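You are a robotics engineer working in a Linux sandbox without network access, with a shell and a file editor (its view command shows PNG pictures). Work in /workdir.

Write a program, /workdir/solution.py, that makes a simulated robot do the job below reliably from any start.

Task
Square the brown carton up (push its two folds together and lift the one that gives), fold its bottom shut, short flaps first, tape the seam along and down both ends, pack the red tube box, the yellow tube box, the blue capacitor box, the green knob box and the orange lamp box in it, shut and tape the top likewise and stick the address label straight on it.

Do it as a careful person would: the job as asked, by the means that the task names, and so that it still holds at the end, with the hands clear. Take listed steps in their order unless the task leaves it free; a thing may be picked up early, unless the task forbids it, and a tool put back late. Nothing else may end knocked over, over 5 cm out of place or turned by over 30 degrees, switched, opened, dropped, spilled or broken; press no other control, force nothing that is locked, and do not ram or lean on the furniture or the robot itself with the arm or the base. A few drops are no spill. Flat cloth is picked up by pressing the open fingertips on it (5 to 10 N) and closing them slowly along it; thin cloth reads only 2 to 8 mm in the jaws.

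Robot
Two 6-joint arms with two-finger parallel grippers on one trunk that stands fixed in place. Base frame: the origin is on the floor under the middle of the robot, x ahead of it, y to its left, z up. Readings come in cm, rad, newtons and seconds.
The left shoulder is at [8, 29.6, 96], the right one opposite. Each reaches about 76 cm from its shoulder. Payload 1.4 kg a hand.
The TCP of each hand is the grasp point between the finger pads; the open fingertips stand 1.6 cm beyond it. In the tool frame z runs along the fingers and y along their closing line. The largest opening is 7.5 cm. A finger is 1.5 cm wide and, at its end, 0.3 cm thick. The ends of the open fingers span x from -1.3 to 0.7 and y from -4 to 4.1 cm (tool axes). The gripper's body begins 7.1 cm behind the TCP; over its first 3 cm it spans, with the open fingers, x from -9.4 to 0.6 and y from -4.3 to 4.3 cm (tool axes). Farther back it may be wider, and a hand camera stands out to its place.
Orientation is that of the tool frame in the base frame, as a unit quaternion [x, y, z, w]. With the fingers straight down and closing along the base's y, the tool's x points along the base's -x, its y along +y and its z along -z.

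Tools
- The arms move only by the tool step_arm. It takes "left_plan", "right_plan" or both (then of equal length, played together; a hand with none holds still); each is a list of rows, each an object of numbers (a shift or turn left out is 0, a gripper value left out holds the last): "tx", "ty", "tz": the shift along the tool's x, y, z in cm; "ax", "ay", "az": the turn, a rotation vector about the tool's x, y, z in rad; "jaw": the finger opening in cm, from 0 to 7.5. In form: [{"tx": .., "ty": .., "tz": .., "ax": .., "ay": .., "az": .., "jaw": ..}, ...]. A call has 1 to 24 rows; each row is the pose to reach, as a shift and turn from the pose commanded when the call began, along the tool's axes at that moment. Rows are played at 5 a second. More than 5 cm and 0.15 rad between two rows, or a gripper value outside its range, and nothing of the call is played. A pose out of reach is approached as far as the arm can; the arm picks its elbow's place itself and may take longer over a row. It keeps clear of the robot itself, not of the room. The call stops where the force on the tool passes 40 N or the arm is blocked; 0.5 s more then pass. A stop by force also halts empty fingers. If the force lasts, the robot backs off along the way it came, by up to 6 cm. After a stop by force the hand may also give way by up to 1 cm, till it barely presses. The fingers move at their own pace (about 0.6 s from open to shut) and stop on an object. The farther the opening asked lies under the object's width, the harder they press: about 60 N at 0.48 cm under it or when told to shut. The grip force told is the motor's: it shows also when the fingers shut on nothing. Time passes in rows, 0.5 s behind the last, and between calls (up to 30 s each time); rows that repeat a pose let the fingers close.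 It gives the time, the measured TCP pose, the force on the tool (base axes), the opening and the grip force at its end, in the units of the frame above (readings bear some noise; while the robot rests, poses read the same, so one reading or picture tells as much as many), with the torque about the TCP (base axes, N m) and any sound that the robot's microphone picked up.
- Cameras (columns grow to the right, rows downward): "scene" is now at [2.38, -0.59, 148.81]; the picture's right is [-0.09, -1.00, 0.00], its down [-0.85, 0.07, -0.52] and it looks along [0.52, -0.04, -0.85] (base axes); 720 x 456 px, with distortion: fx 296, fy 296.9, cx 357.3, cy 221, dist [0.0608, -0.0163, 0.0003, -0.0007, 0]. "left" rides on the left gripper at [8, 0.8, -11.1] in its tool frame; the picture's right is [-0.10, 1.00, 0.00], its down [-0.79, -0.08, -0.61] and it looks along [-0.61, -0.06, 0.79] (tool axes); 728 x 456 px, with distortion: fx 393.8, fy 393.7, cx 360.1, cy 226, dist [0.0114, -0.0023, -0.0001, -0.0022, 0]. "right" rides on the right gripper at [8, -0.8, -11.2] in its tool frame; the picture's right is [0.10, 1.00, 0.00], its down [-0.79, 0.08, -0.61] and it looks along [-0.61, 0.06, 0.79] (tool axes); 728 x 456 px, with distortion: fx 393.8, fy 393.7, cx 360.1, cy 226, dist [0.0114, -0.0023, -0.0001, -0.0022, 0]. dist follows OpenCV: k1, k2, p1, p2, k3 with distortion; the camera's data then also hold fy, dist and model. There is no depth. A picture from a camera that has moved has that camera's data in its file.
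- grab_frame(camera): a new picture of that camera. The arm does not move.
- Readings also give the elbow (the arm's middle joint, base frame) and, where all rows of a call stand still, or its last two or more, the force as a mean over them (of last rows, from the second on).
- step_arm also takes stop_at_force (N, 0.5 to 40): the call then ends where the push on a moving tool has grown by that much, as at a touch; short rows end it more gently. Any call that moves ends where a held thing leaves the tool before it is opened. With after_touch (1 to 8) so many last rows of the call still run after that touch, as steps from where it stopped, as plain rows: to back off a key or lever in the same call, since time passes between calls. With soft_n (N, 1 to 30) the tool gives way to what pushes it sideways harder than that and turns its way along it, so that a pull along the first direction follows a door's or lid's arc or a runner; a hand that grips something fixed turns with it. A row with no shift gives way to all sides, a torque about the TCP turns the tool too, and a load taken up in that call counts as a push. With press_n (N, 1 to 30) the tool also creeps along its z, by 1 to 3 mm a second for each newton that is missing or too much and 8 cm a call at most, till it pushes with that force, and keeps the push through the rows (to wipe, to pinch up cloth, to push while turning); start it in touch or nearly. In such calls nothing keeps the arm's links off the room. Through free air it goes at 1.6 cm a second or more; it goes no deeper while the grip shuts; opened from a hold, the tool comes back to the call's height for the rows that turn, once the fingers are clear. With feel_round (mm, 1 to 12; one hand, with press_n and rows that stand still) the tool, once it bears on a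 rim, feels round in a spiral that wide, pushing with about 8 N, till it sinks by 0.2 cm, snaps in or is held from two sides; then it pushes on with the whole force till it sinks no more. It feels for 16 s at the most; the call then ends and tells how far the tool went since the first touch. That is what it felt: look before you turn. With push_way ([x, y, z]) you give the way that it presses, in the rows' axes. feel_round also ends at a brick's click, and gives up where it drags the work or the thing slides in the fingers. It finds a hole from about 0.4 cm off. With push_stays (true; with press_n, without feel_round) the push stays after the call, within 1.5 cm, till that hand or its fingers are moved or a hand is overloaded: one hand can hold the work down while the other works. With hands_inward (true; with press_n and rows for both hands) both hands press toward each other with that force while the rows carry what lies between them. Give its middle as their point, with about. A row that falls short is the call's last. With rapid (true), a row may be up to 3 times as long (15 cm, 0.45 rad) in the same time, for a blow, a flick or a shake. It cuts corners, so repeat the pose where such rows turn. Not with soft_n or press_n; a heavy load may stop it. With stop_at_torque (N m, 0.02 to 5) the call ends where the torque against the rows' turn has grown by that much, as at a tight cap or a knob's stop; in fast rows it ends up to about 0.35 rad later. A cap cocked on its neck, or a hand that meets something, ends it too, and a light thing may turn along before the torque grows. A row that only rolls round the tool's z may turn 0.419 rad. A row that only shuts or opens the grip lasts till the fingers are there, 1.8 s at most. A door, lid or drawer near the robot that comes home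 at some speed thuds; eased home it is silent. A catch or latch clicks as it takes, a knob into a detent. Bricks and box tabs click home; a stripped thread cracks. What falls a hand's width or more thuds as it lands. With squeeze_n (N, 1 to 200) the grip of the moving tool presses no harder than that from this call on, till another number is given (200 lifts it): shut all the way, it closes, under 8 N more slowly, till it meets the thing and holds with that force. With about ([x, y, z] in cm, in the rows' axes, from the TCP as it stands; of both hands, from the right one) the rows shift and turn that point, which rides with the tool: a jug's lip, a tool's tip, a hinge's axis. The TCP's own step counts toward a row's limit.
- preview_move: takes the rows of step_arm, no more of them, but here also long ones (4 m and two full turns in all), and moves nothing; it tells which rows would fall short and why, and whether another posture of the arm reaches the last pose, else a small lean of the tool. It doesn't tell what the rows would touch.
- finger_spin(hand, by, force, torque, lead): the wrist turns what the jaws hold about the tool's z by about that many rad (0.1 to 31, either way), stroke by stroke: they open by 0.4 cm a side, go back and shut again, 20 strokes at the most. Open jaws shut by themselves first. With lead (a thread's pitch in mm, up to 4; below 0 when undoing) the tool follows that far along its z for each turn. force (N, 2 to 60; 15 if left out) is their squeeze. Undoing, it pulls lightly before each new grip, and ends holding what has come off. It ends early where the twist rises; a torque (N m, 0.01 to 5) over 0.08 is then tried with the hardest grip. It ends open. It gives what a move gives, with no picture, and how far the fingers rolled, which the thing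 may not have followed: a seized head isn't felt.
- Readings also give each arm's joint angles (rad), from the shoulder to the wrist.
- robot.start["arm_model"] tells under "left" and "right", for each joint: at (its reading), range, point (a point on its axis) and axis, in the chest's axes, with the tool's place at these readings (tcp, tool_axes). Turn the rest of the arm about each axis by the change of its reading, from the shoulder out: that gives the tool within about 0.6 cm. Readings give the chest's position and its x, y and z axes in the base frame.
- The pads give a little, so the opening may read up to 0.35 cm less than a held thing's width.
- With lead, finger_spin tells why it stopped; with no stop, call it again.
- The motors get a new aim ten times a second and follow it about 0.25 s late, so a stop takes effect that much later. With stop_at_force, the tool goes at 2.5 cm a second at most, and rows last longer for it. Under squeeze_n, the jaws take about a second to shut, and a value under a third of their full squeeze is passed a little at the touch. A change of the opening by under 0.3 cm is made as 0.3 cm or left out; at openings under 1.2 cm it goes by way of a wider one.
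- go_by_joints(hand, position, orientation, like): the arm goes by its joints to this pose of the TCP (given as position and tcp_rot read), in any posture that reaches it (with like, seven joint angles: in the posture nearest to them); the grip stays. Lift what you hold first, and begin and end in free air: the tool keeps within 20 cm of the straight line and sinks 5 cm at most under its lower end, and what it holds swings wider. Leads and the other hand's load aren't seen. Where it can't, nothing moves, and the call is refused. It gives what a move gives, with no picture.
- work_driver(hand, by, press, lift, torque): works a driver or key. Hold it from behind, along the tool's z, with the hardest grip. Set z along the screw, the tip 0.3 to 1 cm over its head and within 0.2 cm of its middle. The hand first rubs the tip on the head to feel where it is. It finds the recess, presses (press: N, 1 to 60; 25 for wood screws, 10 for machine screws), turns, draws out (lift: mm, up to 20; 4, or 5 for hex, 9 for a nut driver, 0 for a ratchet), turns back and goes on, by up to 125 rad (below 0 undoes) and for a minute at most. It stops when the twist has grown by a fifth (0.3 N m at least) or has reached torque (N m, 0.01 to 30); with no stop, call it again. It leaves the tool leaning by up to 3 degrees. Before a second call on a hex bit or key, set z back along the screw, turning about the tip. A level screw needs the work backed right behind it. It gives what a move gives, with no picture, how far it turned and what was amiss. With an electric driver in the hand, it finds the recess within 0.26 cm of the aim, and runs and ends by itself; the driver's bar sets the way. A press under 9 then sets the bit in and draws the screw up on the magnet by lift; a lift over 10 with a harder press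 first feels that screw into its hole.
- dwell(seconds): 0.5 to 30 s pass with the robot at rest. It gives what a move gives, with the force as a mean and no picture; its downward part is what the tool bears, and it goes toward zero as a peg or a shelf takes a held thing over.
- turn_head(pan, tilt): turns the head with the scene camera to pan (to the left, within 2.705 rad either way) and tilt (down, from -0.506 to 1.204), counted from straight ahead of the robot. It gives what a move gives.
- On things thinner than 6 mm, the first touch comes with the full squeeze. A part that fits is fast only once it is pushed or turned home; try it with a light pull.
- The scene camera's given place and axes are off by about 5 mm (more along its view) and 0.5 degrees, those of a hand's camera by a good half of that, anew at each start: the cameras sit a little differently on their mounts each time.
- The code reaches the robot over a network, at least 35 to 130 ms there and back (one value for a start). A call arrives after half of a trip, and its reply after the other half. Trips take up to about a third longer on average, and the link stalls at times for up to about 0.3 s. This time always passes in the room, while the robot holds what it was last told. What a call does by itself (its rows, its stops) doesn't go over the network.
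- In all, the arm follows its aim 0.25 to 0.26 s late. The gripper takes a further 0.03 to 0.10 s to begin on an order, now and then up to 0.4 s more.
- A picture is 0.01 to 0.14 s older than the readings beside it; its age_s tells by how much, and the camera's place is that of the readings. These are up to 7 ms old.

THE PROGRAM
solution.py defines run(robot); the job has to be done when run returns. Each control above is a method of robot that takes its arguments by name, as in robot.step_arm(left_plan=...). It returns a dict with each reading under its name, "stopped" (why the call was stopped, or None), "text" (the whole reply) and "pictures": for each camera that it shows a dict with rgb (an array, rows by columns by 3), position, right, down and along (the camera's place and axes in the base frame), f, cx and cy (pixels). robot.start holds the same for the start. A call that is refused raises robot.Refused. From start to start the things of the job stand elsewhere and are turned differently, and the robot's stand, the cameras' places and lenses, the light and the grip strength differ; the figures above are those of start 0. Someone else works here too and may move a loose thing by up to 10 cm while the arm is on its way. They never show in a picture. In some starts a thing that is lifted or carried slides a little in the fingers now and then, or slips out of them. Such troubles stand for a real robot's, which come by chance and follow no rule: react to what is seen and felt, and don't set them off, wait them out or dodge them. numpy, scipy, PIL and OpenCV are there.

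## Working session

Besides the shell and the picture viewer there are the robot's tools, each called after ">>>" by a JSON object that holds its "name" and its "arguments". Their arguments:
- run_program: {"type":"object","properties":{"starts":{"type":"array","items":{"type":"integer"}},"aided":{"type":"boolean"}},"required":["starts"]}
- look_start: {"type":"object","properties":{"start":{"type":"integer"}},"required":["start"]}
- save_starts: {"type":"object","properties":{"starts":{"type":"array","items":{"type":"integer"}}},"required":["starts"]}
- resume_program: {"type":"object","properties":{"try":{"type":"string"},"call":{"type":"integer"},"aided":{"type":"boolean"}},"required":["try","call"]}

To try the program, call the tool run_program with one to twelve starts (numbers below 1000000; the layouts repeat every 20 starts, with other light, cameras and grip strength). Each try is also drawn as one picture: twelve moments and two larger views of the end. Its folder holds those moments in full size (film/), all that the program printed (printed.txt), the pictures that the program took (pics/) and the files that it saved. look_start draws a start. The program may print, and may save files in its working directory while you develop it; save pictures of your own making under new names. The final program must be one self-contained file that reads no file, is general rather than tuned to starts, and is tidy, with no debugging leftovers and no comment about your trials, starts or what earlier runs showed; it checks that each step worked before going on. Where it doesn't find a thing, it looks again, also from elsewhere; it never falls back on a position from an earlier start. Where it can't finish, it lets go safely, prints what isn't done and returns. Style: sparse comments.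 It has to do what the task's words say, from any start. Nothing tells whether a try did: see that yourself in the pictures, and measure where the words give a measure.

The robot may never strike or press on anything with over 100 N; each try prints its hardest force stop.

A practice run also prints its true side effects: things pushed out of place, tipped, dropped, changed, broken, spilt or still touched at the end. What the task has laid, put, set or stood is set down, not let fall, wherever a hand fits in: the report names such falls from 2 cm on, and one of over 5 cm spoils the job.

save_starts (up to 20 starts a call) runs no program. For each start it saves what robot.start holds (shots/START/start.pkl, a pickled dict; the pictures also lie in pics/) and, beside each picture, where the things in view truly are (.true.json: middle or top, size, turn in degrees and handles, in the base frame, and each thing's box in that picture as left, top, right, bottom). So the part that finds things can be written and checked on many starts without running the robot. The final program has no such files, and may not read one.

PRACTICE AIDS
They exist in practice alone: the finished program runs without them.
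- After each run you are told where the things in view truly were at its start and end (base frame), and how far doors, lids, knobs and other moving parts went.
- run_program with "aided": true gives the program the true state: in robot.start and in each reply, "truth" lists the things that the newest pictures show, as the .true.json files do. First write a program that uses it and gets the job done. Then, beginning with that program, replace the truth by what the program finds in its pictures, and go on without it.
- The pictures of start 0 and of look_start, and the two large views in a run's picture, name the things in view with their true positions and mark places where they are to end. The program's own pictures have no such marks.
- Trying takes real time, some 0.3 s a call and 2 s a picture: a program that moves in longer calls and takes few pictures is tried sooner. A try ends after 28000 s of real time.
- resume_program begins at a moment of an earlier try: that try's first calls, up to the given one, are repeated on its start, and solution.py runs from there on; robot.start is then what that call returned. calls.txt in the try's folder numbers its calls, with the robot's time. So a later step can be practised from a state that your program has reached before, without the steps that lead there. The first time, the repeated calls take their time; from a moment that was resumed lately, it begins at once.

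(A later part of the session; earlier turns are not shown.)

View /workdir/tmp/v1.png

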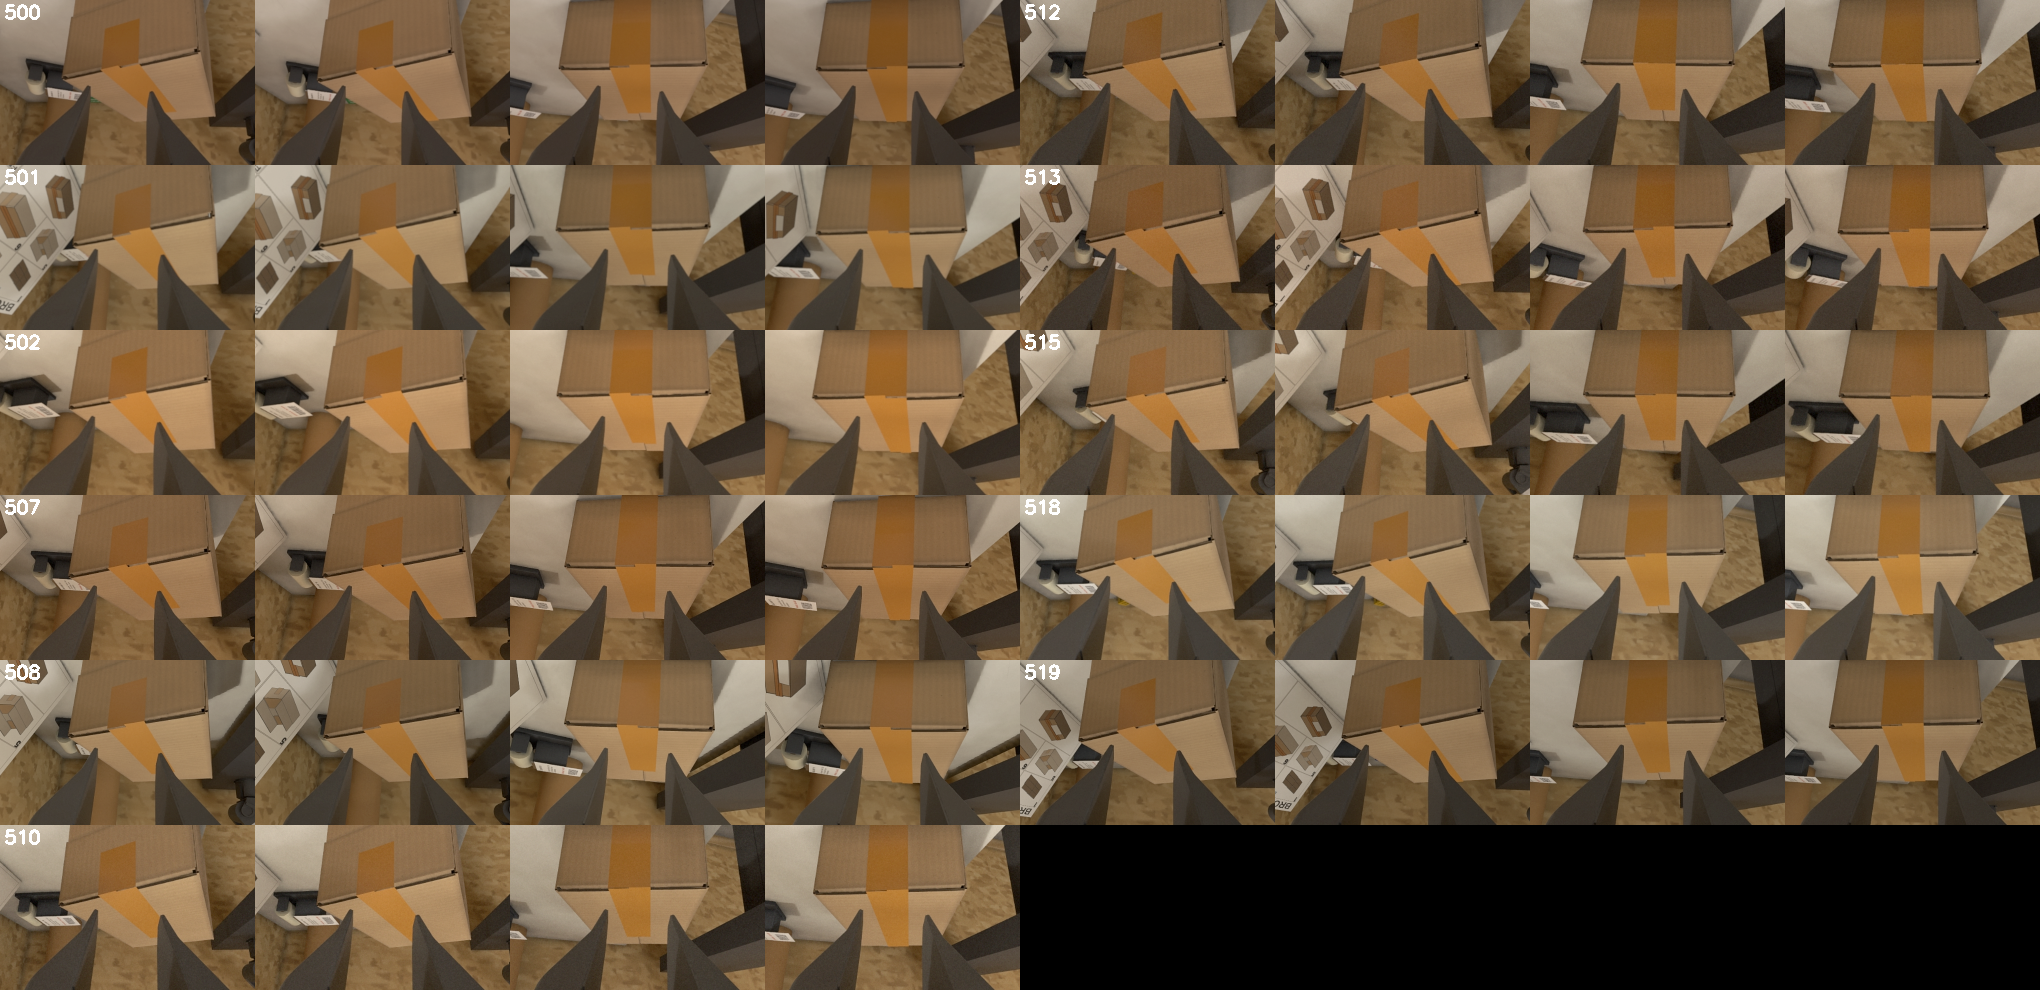

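View /workdir/tmp/v2.png

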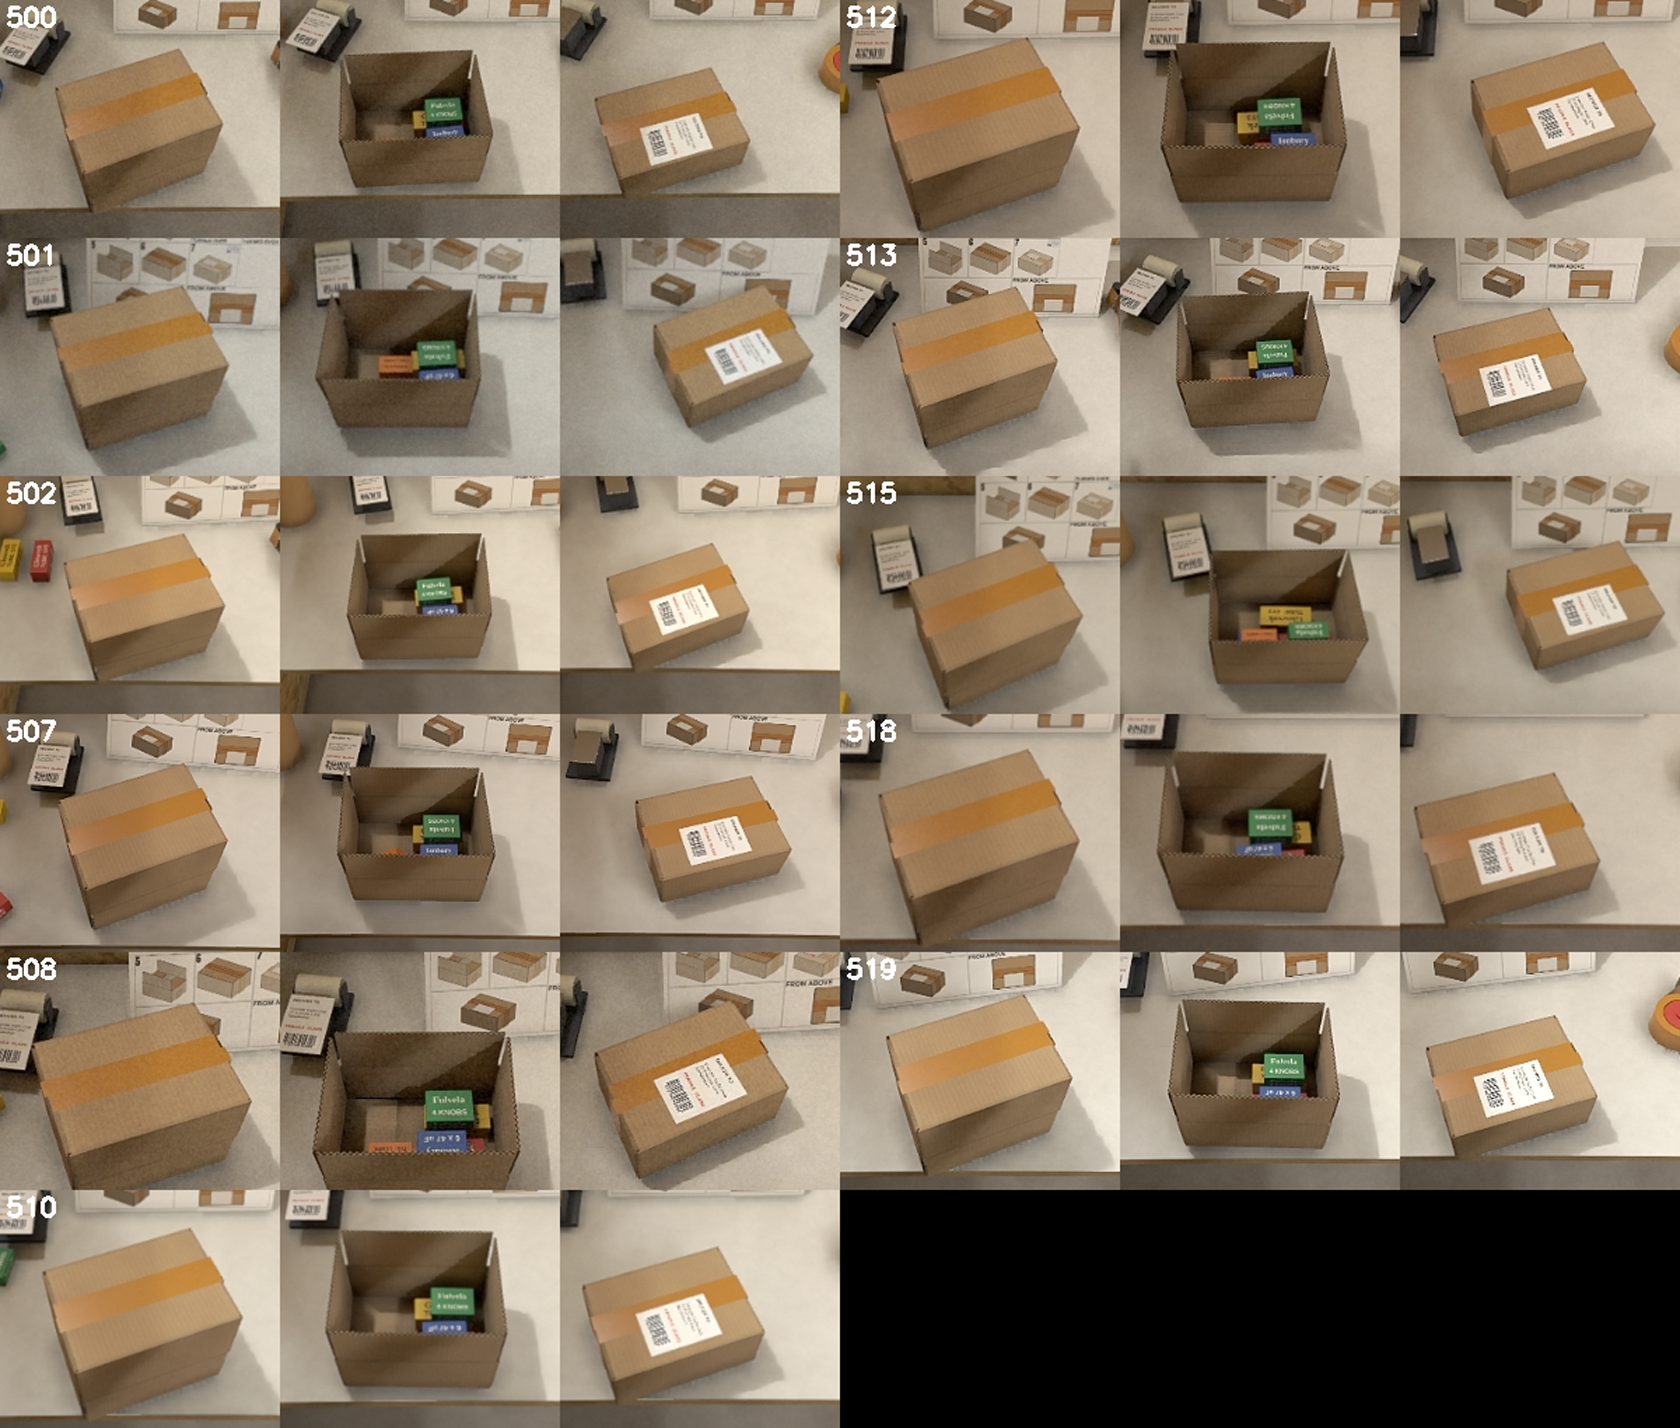

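View /workdir/tmp/f2.png

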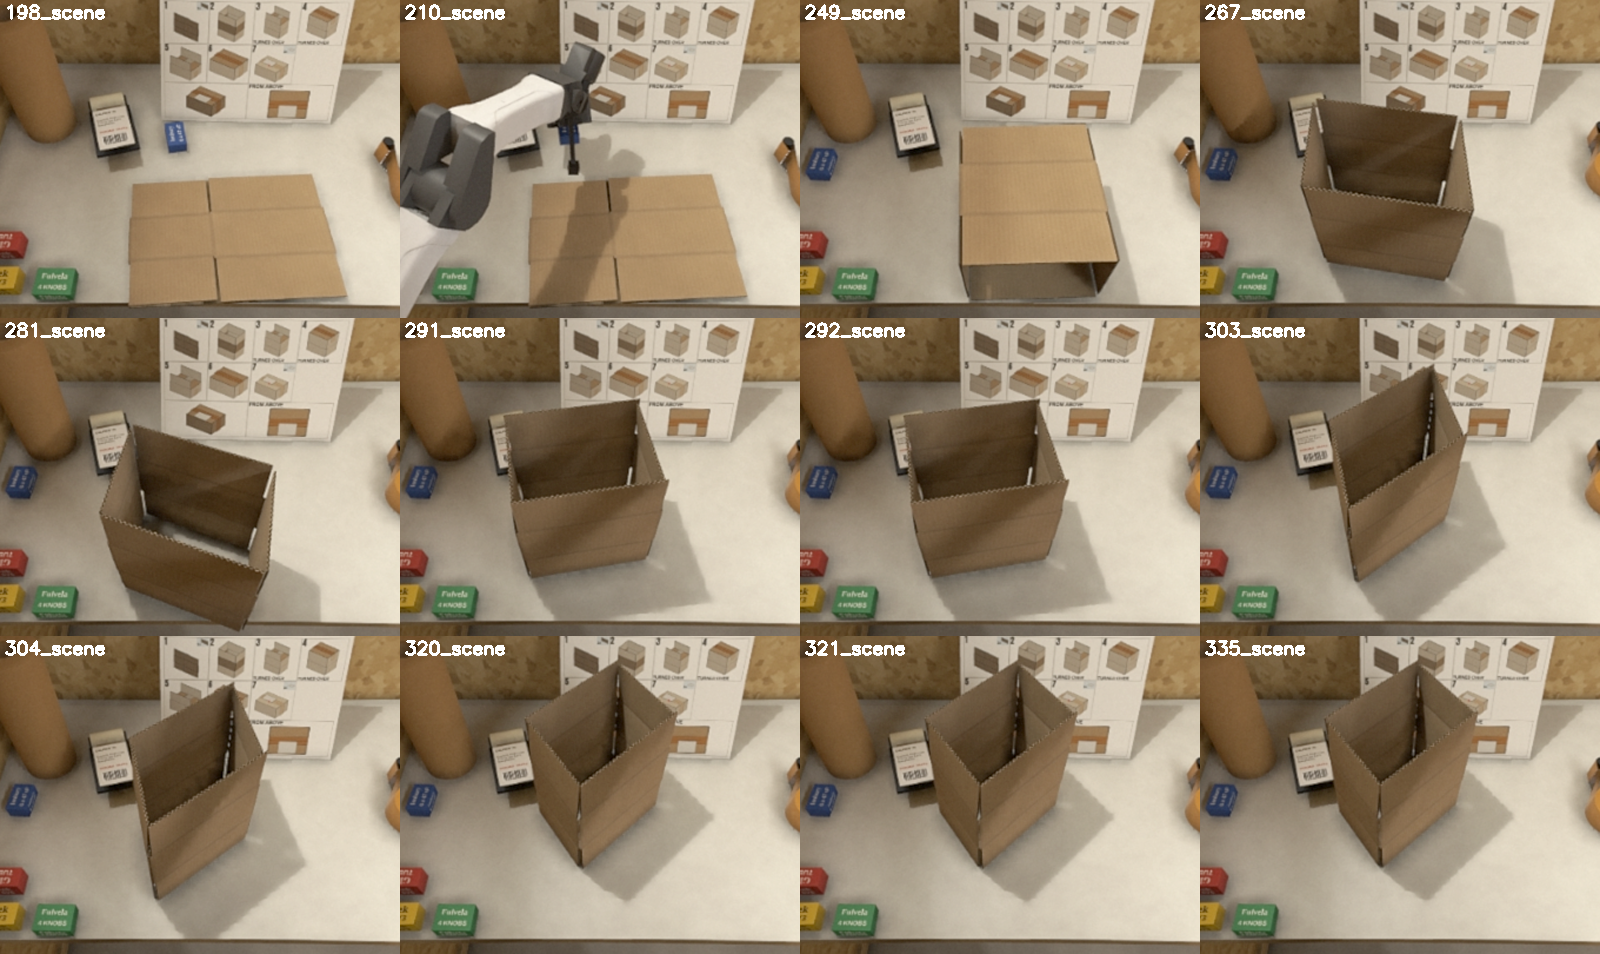

